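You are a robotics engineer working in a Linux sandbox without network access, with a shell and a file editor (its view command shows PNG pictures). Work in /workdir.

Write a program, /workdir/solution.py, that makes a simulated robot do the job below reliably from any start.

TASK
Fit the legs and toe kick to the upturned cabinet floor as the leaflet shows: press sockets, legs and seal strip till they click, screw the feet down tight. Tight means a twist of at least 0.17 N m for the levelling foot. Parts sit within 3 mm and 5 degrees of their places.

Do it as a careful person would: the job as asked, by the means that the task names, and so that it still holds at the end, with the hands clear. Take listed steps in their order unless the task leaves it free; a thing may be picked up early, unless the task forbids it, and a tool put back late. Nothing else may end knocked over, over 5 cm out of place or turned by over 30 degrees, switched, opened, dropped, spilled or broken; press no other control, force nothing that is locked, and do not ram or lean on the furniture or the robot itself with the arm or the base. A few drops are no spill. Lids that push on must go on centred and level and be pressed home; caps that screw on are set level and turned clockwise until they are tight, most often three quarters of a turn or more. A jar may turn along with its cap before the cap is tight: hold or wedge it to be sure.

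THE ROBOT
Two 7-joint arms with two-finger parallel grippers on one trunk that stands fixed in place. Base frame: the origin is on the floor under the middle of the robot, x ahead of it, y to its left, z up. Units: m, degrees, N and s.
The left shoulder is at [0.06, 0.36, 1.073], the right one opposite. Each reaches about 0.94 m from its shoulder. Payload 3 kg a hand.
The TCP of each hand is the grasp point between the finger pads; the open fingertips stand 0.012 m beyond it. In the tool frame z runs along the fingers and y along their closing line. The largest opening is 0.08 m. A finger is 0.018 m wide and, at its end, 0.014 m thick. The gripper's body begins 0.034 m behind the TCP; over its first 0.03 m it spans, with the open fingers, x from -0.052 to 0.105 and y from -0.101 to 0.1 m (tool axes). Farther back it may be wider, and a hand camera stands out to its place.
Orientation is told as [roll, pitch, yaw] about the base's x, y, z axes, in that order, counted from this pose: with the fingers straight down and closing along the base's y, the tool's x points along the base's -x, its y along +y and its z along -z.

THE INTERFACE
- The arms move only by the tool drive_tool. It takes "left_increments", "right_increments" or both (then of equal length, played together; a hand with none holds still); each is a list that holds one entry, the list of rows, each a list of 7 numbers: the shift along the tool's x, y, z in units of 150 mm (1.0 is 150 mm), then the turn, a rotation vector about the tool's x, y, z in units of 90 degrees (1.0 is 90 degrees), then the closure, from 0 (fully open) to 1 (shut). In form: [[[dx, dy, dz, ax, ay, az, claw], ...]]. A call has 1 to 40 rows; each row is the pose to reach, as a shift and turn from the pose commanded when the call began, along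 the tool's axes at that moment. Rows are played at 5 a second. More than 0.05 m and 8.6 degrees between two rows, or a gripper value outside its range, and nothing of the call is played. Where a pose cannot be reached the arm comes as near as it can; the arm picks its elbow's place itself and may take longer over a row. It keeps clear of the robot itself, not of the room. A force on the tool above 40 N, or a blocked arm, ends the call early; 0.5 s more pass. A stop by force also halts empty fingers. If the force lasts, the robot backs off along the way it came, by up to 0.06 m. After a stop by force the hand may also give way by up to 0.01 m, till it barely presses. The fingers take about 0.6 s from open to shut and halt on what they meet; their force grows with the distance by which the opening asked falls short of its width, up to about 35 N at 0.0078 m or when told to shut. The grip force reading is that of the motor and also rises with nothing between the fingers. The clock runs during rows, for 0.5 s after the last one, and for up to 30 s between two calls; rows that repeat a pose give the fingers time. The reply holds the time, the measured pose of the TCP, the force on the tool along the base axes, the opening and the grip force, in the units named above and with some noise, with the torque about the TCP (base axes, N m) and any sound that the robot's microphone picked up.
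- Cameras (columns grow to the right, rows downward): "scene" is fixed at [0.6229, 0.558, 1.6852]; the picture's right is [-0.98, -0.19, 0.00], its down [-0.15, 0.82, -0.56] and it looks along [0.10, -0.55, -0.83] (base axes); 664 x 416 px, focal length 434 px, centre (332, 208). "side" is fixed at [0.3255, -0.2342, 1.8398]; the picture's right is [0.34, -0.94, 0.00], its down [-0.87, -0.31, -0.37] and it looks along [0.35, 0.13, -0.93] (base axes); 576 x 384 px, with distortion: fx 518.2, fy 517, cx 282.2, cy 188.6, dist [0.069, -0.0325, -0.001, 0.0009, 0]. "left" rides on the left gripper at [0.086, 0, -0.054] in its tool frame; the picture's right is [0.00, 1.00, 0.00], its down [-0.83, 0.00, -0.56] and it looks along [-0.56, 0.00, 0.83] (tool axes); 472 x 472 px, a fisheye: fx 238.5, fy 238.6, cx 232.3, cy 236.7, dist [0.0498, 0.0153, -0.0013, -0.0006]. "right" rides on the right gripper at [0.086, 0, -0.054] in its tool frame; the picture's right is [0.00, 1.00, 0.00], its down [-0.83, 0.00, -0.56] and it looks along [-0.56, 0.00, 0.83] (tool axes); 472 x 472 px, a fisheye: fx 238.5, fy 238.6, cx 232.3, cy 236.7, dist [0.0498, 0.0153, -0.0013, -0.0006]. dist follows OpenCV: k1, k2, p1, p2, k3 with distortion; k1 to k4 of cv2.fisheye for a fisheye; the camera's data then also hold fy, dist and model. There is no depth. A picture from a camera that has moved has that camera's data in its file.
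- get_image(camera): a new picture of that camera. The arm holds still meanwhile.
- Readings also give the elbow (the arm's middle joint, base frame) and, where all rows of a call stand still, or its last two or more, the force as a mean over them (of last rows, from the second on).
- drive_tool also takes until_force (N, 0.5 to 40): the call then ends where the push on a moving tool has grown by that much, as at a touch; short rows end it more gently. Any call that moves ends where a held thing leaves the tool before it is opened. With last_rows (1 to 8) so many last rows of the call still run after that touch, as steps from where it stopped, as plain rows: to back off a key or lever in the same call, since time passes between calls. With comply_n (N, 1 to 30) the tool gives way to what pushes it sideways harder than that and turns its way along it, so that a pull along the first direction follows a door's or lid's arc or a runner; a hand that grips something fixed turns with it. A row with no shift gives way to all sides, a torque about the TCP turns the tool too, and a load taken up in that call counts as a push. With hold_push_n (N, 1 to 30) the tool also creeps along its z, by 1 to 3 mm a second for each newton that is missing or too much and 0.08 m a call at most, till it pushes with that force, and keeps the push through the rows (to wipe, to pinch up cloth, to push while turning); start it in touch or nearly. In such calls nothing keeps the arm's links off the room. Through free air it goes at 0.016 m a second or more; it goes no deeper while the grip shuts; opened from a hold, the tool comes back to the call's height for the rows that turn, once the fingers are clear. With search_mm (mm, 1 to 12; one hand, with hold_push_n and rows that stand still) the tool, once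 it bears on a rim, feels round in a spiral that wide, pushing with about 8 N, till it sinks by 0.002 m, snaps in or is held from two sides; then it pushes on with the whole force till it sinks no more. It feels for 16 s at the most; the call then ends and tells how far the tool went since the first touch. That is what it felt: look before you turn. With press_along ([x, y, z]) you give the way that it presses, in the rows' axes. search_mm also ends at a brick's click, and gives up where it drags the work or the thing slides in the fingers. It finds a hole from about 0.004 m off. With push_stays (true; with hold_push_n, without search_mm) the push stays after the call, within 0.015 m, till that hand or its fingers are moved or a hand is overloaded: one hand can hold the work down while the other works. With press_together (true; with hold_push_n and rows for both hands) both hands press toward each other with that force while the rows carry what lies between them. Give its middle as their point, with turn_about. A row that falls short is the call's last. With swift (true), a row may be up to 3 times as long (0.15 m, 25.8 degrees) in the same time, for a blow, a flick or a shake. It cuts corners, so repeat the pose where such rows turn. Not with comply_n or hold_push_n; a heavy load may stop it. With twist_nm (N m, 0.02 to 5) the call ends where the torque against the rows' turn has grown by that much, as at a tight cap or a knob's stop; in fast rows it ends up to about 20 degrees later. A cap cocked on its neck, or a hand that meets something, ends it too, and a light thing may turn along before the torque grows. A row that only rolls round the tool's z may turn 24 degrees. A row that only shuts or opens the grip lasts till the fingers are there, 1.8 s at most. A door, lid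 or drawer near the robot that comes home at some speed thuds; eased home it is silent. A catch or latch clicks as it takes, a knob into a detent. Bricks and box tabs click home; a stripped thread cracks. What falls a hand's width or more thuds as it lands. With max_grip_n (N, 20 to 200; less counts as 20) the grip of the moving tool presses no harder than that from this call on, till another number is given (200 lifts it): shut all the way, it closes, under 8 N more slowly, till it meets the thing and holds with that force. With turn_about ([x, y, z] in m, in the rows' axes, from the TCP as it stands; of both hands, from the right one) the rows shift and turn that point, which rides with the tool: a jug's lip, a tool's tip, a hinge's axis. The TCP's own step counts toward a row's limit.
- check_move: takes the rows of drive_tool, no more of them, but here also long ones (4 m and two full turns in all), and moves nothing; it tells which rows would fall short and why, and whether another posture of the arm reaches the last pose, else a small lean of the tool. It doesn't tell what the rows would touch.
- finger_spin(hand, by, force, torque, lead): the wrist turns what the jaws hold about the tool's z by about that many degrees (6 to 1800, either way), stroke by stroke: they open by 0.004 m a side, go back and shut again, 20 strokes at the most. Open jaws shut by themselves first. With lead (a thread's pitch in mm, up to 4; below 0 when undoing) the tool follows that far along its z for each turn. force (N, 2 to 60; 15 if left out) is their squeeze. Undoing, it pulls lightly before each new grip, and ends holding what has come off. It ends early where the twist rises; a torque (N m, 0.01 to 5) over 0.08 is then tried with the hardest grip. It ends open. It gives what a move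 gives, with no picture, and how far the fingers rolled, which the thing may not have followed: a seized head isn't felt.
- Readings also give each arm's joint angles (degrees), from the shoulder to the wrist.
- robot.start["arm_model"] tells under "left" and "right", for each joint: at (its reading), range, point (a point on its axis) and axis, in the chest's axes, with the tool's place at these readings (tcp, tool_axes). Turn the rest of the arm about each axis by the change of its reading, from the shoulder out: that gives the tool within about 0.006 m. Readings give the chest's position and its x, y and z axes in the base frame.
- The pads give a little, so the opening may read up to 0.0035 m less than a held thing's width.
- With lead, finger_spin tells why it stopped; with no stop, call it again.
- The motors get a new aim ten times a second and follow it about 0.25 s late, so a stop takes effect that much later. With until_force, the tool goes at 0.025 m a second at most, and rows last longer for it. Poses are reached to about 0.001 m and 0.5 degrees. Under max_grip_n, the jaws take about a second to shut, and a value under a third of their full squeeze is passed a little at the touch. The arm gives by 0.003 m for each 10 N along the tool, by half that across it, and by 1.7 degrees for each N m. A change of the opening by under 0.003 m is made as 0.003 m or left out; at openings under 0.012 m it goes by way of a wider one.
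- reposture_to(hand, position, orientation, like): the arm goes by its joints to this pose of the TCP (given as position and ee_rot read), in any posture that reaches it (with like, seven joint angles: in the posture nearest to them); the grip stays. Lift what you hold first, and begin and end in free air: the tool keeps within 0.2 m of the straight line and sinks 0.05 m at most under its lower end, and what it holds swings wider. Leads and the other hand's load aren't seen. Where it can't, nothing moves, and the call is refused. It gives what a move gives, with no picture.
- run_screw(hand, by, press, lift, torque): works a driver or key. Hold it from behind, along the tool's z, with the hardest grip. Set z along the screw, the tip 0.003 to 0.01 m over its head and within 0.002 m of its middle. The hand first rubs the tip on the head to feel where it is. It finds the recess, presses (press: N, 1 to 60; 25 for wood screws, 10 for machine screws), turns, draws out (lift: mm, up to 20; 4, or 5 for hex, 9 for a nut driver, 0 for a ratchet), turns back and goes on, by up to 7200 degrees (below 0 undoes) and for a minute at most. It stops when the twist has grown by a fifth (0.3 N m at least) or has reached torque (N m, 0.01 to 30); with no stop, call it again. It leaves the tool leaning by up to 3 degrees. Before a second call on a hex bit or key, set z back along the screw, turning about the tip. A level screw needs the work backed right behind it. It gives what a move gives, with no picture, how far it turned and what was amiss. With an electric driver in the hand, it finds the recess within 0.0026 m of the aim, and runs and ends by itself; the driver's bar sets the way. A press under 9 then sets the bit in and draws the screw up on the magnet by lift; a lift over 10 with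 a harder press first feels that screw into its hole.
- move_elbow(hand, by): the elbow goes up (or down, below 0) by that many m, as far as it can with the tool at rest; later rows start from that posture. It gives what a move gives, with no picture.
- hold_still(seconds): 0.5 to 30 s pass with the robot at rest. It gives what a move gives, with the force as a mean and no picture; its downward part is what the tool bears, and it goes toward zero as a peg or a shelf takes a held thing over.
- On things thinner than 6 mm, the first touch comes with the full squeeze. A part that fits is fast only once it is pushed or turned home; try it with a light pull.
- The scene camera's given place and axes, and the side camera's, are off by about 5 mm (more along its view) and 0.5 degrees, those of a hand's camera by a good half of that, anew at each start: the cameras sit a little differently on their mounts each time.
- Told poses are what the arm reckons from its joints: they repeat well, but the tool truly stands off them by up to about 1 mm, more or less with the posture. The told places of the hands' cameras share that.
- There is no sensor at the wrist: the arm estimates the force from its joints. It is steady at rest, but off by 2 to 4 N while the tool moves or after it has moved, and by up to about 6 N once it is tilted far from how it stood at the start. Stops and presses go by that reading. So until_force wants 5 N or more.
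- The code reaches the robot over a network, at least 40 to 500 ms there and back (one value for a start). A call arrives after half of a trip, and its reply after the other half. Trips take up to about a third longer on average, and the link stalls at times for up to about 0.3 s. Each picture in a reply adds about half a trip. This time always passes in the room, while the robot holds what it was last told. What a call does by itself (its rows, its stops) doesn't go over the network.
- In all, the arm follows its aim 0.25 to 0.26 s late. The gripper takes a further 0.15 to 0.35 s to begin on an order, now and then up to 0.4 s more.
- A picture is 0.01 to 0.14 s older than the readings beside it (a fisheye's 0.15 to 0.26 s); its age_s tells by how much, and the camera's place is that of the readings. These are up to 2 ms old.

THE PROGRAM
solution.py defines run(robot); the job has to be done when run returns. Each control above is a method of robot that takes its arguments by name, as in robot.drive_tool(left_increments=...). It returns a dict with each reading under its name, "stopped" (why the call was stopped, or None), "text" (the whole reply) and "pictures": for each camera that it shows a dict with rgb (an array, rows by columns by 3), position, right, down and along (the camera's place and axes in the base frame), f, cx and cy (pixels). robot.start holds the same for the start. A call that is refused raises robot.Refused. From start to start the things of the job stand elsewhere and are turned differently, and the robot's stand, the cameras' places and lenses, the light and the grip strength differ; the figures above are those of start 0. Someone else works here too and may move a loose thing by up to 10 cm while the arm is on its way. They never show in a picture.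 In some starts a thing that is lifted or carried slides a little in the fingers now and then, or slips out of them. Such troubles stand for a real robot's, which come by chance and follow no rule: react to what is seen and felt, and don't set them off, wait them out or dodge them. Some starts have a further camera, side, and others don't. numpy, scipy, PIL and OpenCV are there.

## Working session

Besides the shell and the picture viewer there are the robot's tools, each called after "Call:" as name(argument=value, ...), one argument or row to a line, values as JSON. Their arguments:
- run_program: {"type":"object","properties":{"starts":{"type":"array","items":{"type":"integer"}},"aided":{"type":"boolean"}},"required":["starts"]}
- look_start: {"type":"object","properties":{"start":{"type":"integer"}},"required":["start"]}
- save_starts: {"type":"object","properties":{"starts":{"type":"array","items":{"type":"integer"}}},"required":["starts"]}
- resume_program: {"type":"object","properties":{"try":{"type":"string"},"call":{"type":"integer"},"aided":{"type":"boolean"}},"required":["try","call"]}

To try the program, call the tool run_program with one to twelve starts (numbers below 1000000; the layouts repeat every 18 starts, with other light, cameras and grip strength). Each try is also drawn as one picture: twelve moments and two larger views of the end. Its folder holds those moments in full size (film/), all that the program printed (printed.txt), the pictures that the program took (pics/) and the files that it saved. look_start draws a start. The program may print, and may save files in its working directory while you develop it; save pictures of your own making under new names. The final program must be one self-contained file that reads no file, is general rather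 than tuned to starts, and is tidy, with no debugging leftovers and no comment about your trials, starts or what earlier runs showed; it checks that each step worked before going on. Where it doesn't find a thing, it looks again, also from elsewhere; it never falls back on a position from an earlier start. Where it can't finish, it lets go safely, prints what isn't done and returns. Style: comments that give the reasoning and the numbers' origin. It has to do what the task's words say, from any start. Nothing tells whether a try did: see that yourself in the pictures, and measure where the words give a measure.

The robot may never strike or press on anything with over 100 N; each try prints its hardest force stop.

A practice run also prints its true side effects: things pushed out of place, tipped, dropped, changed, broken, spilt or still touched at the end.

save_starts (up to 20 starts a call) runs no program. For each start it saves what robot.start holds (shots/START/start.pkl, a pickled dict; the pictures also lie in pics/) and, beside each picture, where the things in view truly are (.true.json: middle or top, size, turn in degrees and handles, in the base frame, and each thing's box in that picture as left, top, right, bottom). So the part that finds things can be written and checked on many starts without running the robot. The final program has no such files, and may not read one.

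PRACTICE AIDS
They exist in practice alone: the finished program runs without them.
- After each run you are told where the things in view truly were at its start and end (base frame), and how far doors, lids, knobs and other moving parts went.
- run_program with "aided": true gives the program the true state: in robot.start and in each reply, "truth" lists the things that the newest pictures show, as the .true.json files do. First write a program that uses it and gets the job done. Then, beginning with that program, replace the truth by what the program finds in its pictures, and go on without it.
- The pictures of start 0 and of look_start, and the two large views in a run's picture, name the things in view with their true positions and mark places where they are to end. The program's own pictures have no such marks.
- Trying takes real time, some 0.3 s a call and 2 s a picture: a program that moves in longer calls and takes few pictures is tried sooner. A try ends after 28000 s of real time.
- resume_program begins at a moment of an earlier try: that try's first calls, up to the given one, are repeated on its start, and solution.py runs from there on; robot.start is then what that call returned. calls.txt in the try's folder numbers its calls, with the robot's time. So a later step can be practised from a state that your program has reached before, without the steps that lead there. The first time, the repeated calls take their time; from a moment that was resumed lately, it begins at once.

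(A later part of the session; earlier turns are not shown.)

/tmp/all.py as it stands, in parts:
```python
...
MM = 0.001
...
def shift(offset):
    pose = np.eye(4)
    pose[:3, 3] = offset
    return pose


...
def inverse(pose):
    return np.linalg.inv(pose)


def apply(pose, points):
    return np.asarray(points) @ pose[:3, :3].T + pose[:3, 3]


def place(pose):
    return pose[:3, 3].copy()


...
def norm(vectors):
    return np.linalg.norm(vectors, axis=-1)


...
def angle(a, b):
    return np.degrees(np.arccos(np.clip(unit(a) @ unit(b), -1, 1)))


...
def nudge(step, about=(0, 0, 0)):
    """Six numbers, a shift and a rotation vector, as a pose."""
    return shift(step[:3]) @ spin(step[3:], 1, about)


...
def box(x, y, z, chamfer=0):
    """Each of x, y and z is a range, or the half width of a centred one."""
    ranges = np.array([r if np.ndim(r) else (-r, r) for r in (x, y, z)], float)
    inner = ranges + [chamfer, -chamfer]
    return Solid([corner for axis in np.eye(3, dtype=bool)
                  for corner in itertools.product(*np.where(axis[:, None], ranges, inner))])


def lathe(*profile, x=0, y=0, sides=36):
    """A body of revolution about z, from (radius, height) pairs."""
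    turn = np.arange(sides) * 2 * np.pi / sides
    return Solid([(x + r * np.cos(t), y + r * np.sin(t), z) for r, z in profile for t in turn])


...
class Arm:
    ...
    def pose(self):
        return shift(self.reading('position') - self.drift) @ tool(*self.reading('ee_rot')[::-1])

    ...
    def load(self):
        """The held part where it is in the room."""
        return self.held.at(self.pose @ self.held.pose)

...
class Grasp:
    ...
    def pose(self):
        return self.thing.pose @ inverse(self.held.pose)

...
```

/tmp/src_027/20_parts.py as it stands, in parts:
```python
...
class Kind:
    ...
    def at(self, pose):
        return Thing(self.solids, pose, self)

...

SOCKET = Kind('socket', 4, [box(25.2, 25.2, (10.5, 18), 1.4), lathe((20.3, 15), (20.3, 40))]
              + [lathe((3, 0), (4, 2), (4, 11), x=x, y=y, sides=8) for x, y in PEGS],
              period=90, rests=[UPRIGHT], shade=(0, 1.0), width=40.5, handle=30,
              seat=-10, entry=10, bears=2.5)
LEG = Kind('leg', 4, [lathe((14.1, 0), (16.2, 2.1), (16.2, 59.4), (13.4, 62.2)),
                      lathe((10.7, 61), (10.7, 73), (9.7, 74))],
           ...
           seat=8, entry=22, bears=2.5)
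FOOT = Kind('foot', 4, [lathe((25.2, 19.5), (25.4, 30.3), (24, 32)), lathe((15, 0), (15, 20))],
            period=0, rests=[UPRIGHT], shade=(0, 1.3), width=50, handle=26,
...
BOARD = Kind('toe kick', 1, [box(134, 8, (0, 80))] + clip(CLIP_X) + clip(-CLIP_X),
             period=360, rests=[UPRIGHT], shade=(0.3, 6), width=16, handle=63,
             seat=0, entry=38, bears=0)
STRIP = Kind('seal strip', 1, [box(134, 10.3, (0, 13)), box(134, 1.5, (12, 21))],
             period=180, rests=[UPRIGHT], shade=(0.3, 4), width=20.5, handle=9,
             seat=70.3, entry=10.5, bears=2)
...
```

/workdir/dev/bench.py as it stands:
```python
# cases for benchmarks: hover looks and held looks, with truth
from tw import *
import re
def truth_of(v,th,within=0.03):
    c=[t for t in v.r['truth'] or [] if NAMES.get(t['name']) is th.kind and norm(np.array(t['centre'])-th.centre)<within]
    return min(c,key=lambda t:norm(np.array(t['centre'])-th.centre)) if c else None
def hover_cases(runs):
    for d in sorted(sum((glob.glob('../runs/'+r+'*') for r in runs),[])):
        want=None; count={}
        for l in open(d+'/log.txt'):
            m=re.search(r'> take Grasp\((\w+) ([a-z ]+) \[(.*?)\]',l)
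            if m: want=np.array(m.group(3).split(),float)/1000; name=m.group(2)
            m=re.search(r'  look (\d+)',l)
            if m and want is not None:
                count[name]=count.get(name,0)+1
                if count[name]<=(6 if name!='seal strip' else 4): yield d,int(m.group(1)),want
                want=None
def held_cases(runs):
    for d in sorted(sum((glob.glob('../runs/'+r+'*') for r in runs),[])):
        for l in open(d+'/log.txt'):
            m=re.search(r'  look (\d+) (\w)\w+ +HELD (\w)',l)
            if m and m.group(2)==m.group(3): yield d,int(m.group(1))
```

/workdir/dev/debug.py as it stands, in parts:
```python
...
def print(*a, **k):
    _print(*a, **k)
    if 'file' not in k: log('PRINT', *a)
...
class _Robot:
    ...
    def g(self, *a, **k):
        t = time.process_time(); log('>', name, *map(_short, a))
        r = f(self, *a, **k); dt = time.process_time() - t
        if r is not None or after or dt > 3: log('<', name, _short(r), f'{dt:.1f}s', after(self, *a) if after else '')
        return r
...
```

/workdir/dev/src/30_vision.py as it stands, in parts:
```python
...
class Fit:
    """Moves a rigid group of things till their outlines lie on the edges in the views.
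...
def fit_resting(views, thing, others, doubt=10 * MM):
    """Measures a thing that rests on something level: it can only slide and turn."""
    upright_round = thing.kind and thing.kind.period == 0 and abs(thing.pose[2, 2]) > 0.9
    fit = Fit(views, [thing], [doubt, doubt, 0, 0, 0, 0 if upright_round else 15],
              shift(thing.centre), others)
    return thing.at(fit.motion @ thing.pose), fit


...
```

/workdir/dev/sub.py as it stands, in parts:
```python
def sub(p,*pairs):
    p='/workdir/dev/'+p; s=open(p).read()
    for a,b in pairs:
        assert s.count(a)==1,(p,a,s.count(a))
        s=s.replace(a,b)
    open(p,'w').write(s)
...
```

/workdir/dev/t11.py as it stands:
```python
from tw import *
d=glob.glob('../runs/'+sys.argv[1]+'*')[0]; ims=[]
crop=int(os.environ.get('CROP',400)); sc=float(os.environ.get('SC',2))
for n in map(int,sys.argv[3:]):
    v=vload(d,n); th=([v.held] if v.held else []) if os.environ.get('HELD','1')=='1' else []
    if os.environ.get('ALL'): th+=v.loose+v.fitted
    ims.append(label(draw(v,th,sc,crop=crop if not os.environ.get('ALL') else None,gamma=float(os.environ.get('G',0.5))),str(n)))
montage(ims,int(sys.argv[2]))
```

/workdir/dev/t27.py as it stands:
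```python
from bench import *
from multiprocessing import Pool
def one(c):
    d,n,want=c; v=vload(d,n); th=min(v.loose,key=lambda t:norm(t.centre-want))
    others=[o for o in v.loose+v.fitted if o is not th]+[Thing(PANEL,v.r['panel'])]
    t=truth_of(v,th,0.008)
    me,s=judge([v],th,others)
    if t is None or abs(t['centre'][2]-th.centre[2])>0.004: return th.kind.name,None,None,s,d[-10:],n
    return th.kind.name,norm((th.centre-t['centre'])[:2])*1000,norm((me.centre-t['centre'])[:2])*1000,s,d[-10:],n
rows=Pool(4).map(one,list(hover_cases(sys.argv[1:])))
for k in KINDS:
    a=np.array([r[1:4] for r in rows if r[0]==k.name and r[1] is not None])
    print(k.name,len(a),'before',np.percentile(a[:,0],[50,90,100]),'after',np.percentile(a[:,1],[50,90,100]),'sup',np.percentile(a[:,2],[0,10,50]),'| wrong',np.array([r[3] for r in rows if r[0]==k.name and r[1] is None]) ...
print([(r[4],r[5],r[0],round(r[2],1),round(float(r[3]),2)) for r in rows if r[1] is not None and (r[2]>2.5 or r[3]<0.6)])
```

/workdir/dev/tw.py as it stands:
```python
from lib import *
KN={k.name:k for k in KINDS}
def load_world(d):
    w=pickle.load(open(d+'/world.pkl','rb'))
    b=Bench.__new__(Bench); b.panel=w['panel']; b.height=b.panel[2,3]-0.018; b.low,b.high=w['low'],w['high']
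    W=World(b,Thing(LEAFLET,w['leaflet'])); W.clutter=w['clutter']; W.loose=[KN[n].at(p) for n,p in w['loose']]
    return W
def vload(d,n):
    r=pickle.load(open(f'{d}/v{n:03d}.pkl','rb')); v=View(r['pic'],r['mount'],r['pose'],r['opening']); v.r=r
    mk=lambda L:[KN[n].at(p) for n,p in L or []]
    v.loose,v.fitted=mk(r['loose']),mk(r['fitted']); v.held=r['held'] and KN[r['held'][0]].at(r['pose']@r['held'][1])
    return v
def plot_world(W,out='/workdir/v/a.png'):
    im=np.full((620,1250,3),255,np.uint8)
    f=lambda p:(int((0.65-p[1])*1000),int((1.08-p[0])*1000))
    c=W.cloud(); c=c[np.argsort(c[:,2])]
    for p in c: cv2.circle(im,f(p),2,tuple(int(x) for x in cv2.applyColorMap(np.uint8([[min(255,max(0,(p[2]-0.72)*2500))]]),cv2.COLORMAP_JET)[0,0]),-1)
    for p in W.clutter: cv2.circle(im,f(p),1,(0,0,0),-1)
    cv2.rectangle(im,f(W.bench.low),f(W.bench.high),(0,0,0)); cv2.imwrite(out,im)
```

```bash
cd /workdir/dev; python3 - <<'E'
from sub import *
sub('src/20_parts.py',
('[box(25.2, 25.2, (10.5, 18), 1.4), lathe((20.3, 15), (20.3, 40))]','[box(25.5, 25.5, (10.5, 17.7), 1.4), lathe((20.4, 15), (20.4, 40))]'),
('lathe((3, 0), (4, 2), (4, 11), x=x','lathe((3.3, 0), (4.3, 2), (4.3, 11), x=x'),
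('lathe((14.1, 0), (16.2, 2.1), (16.2, 59.4), (13.4, 62.2))','lathe((14.4, 0), (16.1, 1.7), (16.1, 58.8), (13.4, 62.2))'),
('[lathe((25.2, 19.5), (25.4, 30.3), (24, 32)), lathe((15, 0), (15, 20))]','[lathe((25.2, 19), (25.4, 30.6), (24.8, 32)),\n                        lathe((14.7, 0), (15.6, 0.9), (15.6, 20))]'))
sub('src/30_vision.py',
('''    fit = Fit(views, [thing], [doubt, doubt, 0, 0, 0, 0 if upright_round else 15],
              shift(thing.centre), others)
''','''    # A wide search can be led astray by a shadow or a glint, so a narrow one competes with it.
    fit = max((Fit(views, [thing], [doubt, doubt, 0, 0, 0, 0 if upright_round else 15], shift(thing.centre),
                   others, windows) for windows in ((5, 4, 3, 2, 1.2, 0.8), (2, 1.2, 0.8))),
              key=lambda fit: fit.support)
'''))
E
python3 t27.py 026 027 | sed 's/np.float64//g'
cat > t29.py <<'E'
# held fits from perturbed beliefs: error of the part's underside across and along its axis
from bench import *
from multiprocessing import Pool
import held_try
runs=['025','026','027']
def one(c):
    d,n=c; v=vload(d,n); L=v.held; tool_=v.r['pose']; t=truth_of(v,L,0.02)
    if t is None or L.kind in (BOARD,STRIP) or abs(v.r['held'][1][2,2])<0.7 or abs(t['tilt']-angle(L.pose[:3,2],Z))>1.6: return []
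    # truth in this arm's reckoning: it reads about 1 mm high
    T=L.at(shift(np.array(t['centre'])+[0,0,0.001]-L.centre)@L.pose) if norm(L.centre-t['centre']-[0,0,0.001])>0.002 else L
    out=[]
    for name,s in dict(none=(0,0,0,0),xp=(3,0,0,0),xm=(-3,0,0,0),slide=(0,0,-3,0),big=(0,0,-7,0),swivel=(0,0,-1,6),swivel2=(0,0,-1,-6)).items():
        B=T.at(tool_@nudge(np.array([s[0]*MM,0,s[2]*MM,0,s[3],0]))@inverse(tool_)@T.pose)
        f,sup=held_try.fit_held(v,B,tool_,globals())
        if sup<=0.5: f=B
        e=apply(inverse(T.pose),place(f.pose))*1000
        out.append((L.kind.name,name,norm(e[:2]),abs(e[2]),angle(f.pose[:3,2],T.pose[:3,2]),sup,d[-10:],n))
    return out
cases=list(held_cases(runs)); rows=sum(Pool(2).map(one,cases[::int(os.environ.get('STEP',1))]),[])
for k in ('socket','leg','foot'):
    print(k,sum(r[0]==k and r[1]=='none' for r in rows),'support',np.percentile([r[5] for r in rows if r[0]==k and r[1]=='none'],[0,5,50]))
    for name in ('none','xp','xm','slide','big','swivel','swivel2'):
        a=np.array([r[2:5] for r in rows if r[0]==k and r[1]==name]); print('  %-8s'%name,'across',np.percentile(a[:,0],[50,90,100]).round(1),'along',np.percentile(a[:,1],[50,90,100]).round(1),'tilt',np.percentile(a[:,2],[50,90,100]).round(1))
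print([(r[6],r[7],r[0],round(float(r[2]),1),round(float(r[3]),1)) for r in rows if r[1]=='none' and (r[2]>2 or r[3]>3)])
E
cat > held_try.py <<'E'
def fit_held(v,B,tool,g): return g['fit_held'](v,B,tool)
E
time python3 t29.py
```

```text
socket 35 before [1.19 2.14 3.06] after [0.71 1.28 2.07] sup [0.71 0.83 0.91] | wrong [0.   0.14 0.3 ]
leg 27 before [0.82 2.88 6.87] after [0.67 1.25 2.08] sup [0.82 0.89 0.95] | wrong [0.96 0.98]
toe kick 6 before [1.23 1.77 2.21] after [0.69 1.98 2.62] sup [0.73 0.76 0.79] | wrong []
foot 18 before [1.06 1.86 2.24] after [1.08 2.05 3.98] sup [0.67 0.71 0.8 ] | wrong [0.48 0.51]
seal strip 8 before [0.87 1.39 1.6 ] after [0.4  0.66 0.73] sup [0.94 0.96 0.99] | wrong [0.]
[('027_start3', 64, 'foot', (4.0), 0.91), ('027_start6', 57, 'toe kick', (2.6), 0.73)]
socket 68 support [0.75 0.82 0.95]
  none     across [0.3 0.9 1.4] along [0.2 0.5 1. ] tilt [0.1 0.2 0.7]
  xp       across [0.5 1.3 1.9] along [0.2 0.7 1.6] tilt [0.2 0.8 1.5]
  xm       across [0.6 2.5 3.7] along [0.3 0.6 1. ] tilt [0.2 0.6 1.4]
  slide    across [0.5 1.6 1.8] along [0.3 1.9 2.6] tilt [0.3 0.8 1.1]
  big      across [0.4 1.1 1.7] along [0.3 0.7 1.4] tilt [0.3 1.  1.4]
  swivel   across [0.4 1.9 4.4] along [0.3 1.  1.5] tilt [0.3 2.7 6.2]
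  swivel2  across [0.4 2.2 3.4] along [0.3 0.8 1.6] tilt [0.3 5.7 6. ]
leg 53 support [0.72 0.79 0.9 ]
  none     across [0.5 1.  1.6] along [0.3 0.7 0.9] tilt [0.2 0.4 0.7]
  xp       across [1.  2.2 2.8] along [0.6 1.1 1.4] tilt [0.6 1.8 2.6]
  xm       across [1.2 1.8 2.7] along [0.4 1.  1.5] tilt [0.6 1.2 2.1]
  slide    across [0.8 1.4 1.7] along [2.3 2.7 2.9] tilt [0.3 1.4 3.5]
  big      across [0.7 1.3 1.8] along [0.5 1.1 1.5] tilt [0.8 2.1 2.4]
  swivel   across [0.7 1.4 5.5] along [0.5 1.2 1.5] tilt [1.  2.2 5.9]
  swivel2  across [0.8 4.7 5.5] along [0.6 1.2 1.4] tilt [1.1 5.8 6. ]
foot 37 support [0.7  0.73 0.89]
  none     across [0.4 1.2 2.9] along [0.2 0.6 1.3] tilt [0.1 0.2 0.5]
  xp       across [1.3 2.2 2.8] along [0.5 0.9 1.2] tilt [0.1 0.4 2. ]
  xm       across [0.9 2.4 3. ] along [0.4 1.  1.9] tilt [0.3 0.7 2.1]
  slide    across [0.6 2.2 2.9] along [0.3 1.  1.9] tilt [0.4 0.9 3. ]
  big      across [0.5 2.  3.1] along [0.3 0.9 2. ] tilt [0.4 0.9 1.9]
  swivel   across [0.6 2.7 3.7] along [0.4 1.4 1.8] tilt [0.4 3.3 6. ]
  swivel2  across [0.5 2.1 2.8] along [0.3 1.  1.8] tilt [0.3 0.7 1.9]
[('027_start3', 66, 'foot', 2.9, 0.8)]
real	2m32.005s
user	4m45.882s
sys	0m1.049s
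```

```bash
cd /workdir/dev; cat > held_try.py <<'E'
import os,itertools,numpy as np
PEN=float(os.environ.get('PEN',0.02)); D=float(os.environ.get('D',1.2))
def fit_held(view,load,tool,g):
    SOCKET,Fit,nudge,inverse,MM,norm,apart=(g[k] for k in 'SOCKET Fit nudge inverse MM norm apart'.split())
    roll = 2 if load.kind is SOCKET else 0.3
    def fitted(slip):
        guess = load.at(tool @ nudge(slip) @ inverse(tool) @ load.pose)
        fit = Fit([view], [guess], np.multiply([D,0.5,D,0.3,1.0,roll], [MM, MM, MM, 1, 1, 1]), tool, (), (2,1.2,0.8))
        m=slip+fit.step
        return fit.support-PEN*norm([m[0]/MM,m[2]/MM*0.7,m[4]*0.7]), guess.at(fit.motion @ guess.pose), fit.support
    best=fitted(np.zeros(6))
    if best[0]<0.9:
        best=max([best]+[fitted(np.array([a*MM,0,d*MM,0,t,0])) for a,d,t in itertools.product((0,3,-3),(0,3.5,7),(0,5,-5))],key=lambda e:e[0])
    return best[1],best[2]
E
STEP=2 timeout 560 python3 t29.py
```

```text
socket 34 support [0.83 0.84 0.95]
  none     across [0.4 1.1 1.5] along [0.3 0.5 1.3] tilt [0.2 0.6 0.8]
  xp       across [0.4 1.2 1.5] along [0.3 0.6 1.3] tilt [0.2 0.6 1.3]
  xm       across [0.4 1.3 1.5] along [0.2 0.8 1.5] tilt [0.2 0.7 2.2]
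  slide    across [0.5 1.2 1.6] along [0.3 0.7 1.3] tilt [0.3 0.7 3. ]
  big      across [0.4 1.2 1.5] along [0.3 0.6 1.4] tilt [0.3 0.7 3. ]
  swivel   across [0.5 1.4 1.9] along [0.3 0.7 1.5] tilt [0.4 0.8 3.7]
  swivel2  across [0.5 1.  1.3] along [0.2 0.5 1.3] tilt [0.4 0.7 1.1]
leg 27 support [0.76 0.81 0.92]
  none     across [0.8 1.4 1.7] along [0.5 0.9 1.1] tilt [0.4 0.9 1.4]
  xp       across [0.7 1.5 1.9] along [0.7 1.  1.3] tilt [0.7 2.6 3.2]
  xm       across [0.8 1.5 1.8] along [0.5 0.8 1.2] tilt [0.6 1.  1.9]
  slide    across [0.7 1.5 1.7] along [0.5 0.9 1.2] tilt [0.5 1.2 3.3]
  big      across [0.8 1.4 1.9] along [0.8 1.  1.1] tilt [0.4 1.9 3.4]
  swivel   across [0.7 1.3 1.7] along [0.5 0.9 1. ] tilt [0.6 1.5 1.9]
  swivel2  across [0.8 1.7 2.2] along [0.6 1.  1.6] tilt [1.  3.2 3.7]
foot 19 support [0.79 0.82 0.92]
  none     across [0.3 2.3 2.7] along [0.3 0.9 1.7] tilt [0.3 0.5 3.3]
  xp       across [0.4 2.6 2.7] along [0.2 0.9 1.7] tilt [0.3 0.5 3.4]
  xm       across [0.4 1.9 2.4] along [0.3 1.1 1.5] tilt [0.3 0.8 3.1]
  slide    across [0.8 2.6 2.9] along [0.3 1.1 1.9] tilt [0.2 0.7 3.4]
  big      across [0.8 2.5 3. ] along [0.3 1.1 1.9] tilt [0.2 0.5 3.4]
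  swivel   across [0.8 2.4 2.9] along [0.3 1.  1.9] tilt [0.4 0.7 3.9]
  swivel2  across [0.3 2.3 2.7] along [0.4 0.9 1.7] tilt [0.5 0.9 1. ]
[('026_start0', 73, 'foot', 2.7, 1.7), ('026_start1', 88, 'foot', 2.2, 0.4), ('027_start3', 66, 'foot', 2.0, 1.1), ('027_start7', 53, 'foot', 2.5, 0.1)]
```

```bash
cd /workdir/dev; grep -n "\.width\|\.handle\|rests\|resting(\|is_upright" src/*.py | cut -c1-170; W=200 ./C 027_start6 336 342 | cut -c1-150;  W=200 ./C 027_start2 300 340 | grep -A4 -B3 "HELD r toe" | cut -c1-150 | head -12; ALL=1 SC=1.5 python3 t11.py 027_start6 2 57 58
```

```text
src/20_parts.py:13:    rests: list         # ways to lie on a flat top, as turns; the usual one comes first
src/20_parts.py:19:    bears: float        # and how far above that it rests till it is pressed or screwed home, mm
src/20_parts.py:24:    def resting(self, rest, x, y, yaw, ground):
src/20_parts.py:25:        thing = self.at(spin(Z, yaw) @ self.rests[rest])
src/20_parts.py:45:              period=90, rests=[UPRIGHT], shade=(0, 1.0), width=40.5, handle=30,
src/20_parts.py:49:           period=0, rests=[ON_SIDE, UPRIGHT], shade=(0.5, 5), width=32, handle=49,
src/20_parts.py:53:            period=0, rests=[UPRIGHT], shade=(0, 1.3), width=50, handle=26,
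src/20_parts.py:56:             period=360, rests=[UPRIGHT], shade=(0.3, 6), width=16, handle=63,
src/20_parts.py:59:             period=180, rests=[UPRIGHT], shade=(0.3, 4), width=20.5, handle=9,
src/30_vision.py:216:def fit_resting(views, thing, others, doubt=10 * MM):
src/30_vision.py:217:    """Measures a thing that rests on something level: it can only slide and turn."""
src/35_search.py:119:            fitted, fit = fit_resting([view], thing, others)
src/35_search.py:150:                rough += lookalikes(fit_resting([view], thing, before)[0])
src/40_arm.py:92:        if stretch > FULL_STRETCH or pose[1, 3] * self.side < -0.32:     # the other arm rests there
src/40_arm.py:192:        excess = self.opening / MM - held.kind.width
src/50_world.py:26:        return self.thing.kind.width * MM + PLAY if self.square else OPEN
src/50_world.py:29:def is_upright(thing):
src/50_world.py:39:    return kind.at(inverse(shift(kind.handle * MM * Z) @ tool(yaw, pitch) @ shift(-PAD * Z)))
src/50_world.py:58:    floor = thing.heights()[0] + (20 * MM if thing.kind is SOCKET and is_upright(thing) else 2 * MM)
src/50_world.py:59:    aside = (thing.kind.width * MM + PLAY if square else OPEN) / 2 + 14 * MM
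src/50_world.py:70:    lying_leg = thing.kind is LEG and not is_upright(thing)
src/50_world.py:72:    point = apply(thing.pose, (16 if lying_leg else thing.kind.handle) * MM * Z)
src/50_world.py:83:    middle, run, most_skew = thing.kind.handle * Z, 0 * Z, 8
src/50_world.py:84:    if thing.kind is LEG and not is_upright(thing):
src/50_world.py:91:    offsets = random.uniform(-1, 1, (count, 3)) * [5, OPEN / MM / 2 - thing.kind.width / 2 - 3, 4]
src/50_world.py:195:                cost += self.crowding(pose, kind.width * MM + PLAY, cloud)
src/50_world.py:206:        kind, opening = held.kind, held.kind.width * MM + PLAY
src/50_world.py:253:        rest = held.kind.resting(int(on_end), spot[0], spot[1], 0, spot[2]).pose
src/60_job.py:125:        models = [kind.resting(0, 0, 0, 0, ground) for kind in KINDS if world.lacking(kind)
src/60_job.py:186:                upright = station is not ... and is_upright(thing)
src/60_job.py:248:            if arm.opening / MM < arm.held.kind.width + 2:
src/60_job.py:369:        arm.open(FOOT.width * MM + PLAY)
src/60_job.py:386:        arm.closure = 1 - (FOOT.width * MM + PLAY) / OPEN
[ 336 657.5] . r 9 {'until_force': 7} [ 811.4 -373.7 787.6] [0.1, 0.2, 4.2] F [-0.3, -0.2, 4.1] T [-0.12, -0.02, 0.0] o 0.0304 0.0 J [ 8 59 -14 70 15 
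[ 337 659.1] . r 2 {'max_grip_n': 200} [ 811.4 -373.8 787.7] [0.1, 0.2, 4.2] F [-0.1, -0.1, 4.7] T [-0.16, 0.05, -0.01] o 0.016 39.5 J [ 8 59 -14 70 1
[ 338 660.7] . r 4 [ 811.9 -374.6 822.6] [0.1, 0.2, 4.2] F [-0.5, 0.4, -1.6] T [-0.16, -0.07, 0.01] o 0.016 40.6 J [ 8 56 -14 71 14 55 -12] Ey -0.33 s
[ 339 660.7] look 58 right HELD r toe kick err(tool) [-3.3 -0.9 0.8] tilt 0 vs 0 yaw -0
[ 339 660.7] hold 58 toe kick moved [-4. 0.4 -1.6] 1.6 sup 0.85
[ 339 660.7] < take None 3.6s 
[ 339 660.7] ADVANCE toe kick None
[ 339 660.7] > install right None [604.03 -89.07 803.94] lean [-1.56 -0.42] yaw 90.3 0
[ 339 660.7] > set_on right None [604.03 -89.07 803.94] lean [-1.56 -0.42] yaw 90.3
[ 340 666.6] . r 6 [ 763.3 -307.7 912.1] [-0.3, 0.3, 24.4] F [-1.0, 0.3, -0.4] T [-0.19, -0.12, -0.03] o 0.016 39.7 J [ 13 38 -11 88 8 55 -24] Ey -0.3
[ 341 668.6] . r 6 [ 667.2 -177.6 912. ] [-0.7, 1.0, 63.7] F [-1.3, -0.6, -1.8] T [-0.09, -0.13, -0.08] o 0.016 40.3 J [ 21 26 -4 108 1 47 -47] Ey -0.
[ 342 670.8] . r 7 [603.8 -89.5 852.9] [-0.5, 1.7, 90.2] F [1.0, -0.9, 0.1] T [-0.16, 0.03, 0.05] o 0.016 39.9 J [ 24 28 2 114 -5 38 -60] Ey -0.27 sw 
[ 303 506.8] . r 10 {'until_force': 7} [ 834.1 -429.8 787.4] [-0.1, 0.3, 177.7] F [-0.1, -0.6, -1.4] T [0.19, -0.08, 0.14] o 0.0299 0.1 J [ -3 65 -3 5
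[ 304 508.3] . r 2 {'max_grip_n': 200} [ 834.2 -429.7 787.4] [-0.1, 0.3, 177.2] F [0.0, 1.0, -1.2] T [0.03, -0.37, 0.21] o 0.0161 43.5 J [ -3 65 -3 58
[ 305 509.7] . r 4 [ 834.3 -429.6 822.8] [-0.1, 0.3, 177.2] F [-0.5, -0.5, -4.7] T [-0.04, -0.18, 0.05] o 0.0161 44.0 J [ -3 61 -3 60 3 59 -184] Ey -0
[ 306 509.7] look 48 right HELD r toe kick err(tool) [-0.7 -0.7 1.1] tilt 0 vs 0 yaw -0
[ 306 509.7] hold 48 toe kick moved [-0.7 0.3 0.6] 0.8 sup 0.80
[ 306 509.7] ADVANCE toe kick None
[ 306 509.7] > install right None [603.74 -86.03 805.59] lean [-0.54 -0.57] yaw 90.2 0
[ 306 509.7] > set_on right None [603.74 -86.03 805.59] lean [-0.54 -0.57] yaw 90.2
[ 307 512.6] . r 6 [ 781.4 -349.9 912.7] [-0.1, 0.3, 157.5] F [0.9, 0.0, -2.7] T [0.12, -0.08, 0.04] o 0.0161 44.0 J [ 6 40 -7 83 5 56 -160] Ey -0.34 
[ 308 514.4] . r 6 [ 674.5 -191.6 912.6] [-0.2, 0.7, 117.0] F [1.0, 0.1, -4.6] T [0.1, -0.08, 0.09] o 0.0161 43.5 J [ 25 26 -10 107 5 47 -105] Ey -0.2
[ 309 516.4] . r 7 [604.1 -85.9 855.1] [-0.4, 0.6, 90.6] F [1.0, 1.0, -4.6] T [-0.13, 0.05, 0.15] o 0.0161 44.2 J [ 38 28 -12 114 8 38 -69] Ey -0.24 s
[ 310 516.4] look 49 right HELD r toe kick err(tool) [ 0.8 -0.2 -0.1] tilt 0 vs 0 yaw 0
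```

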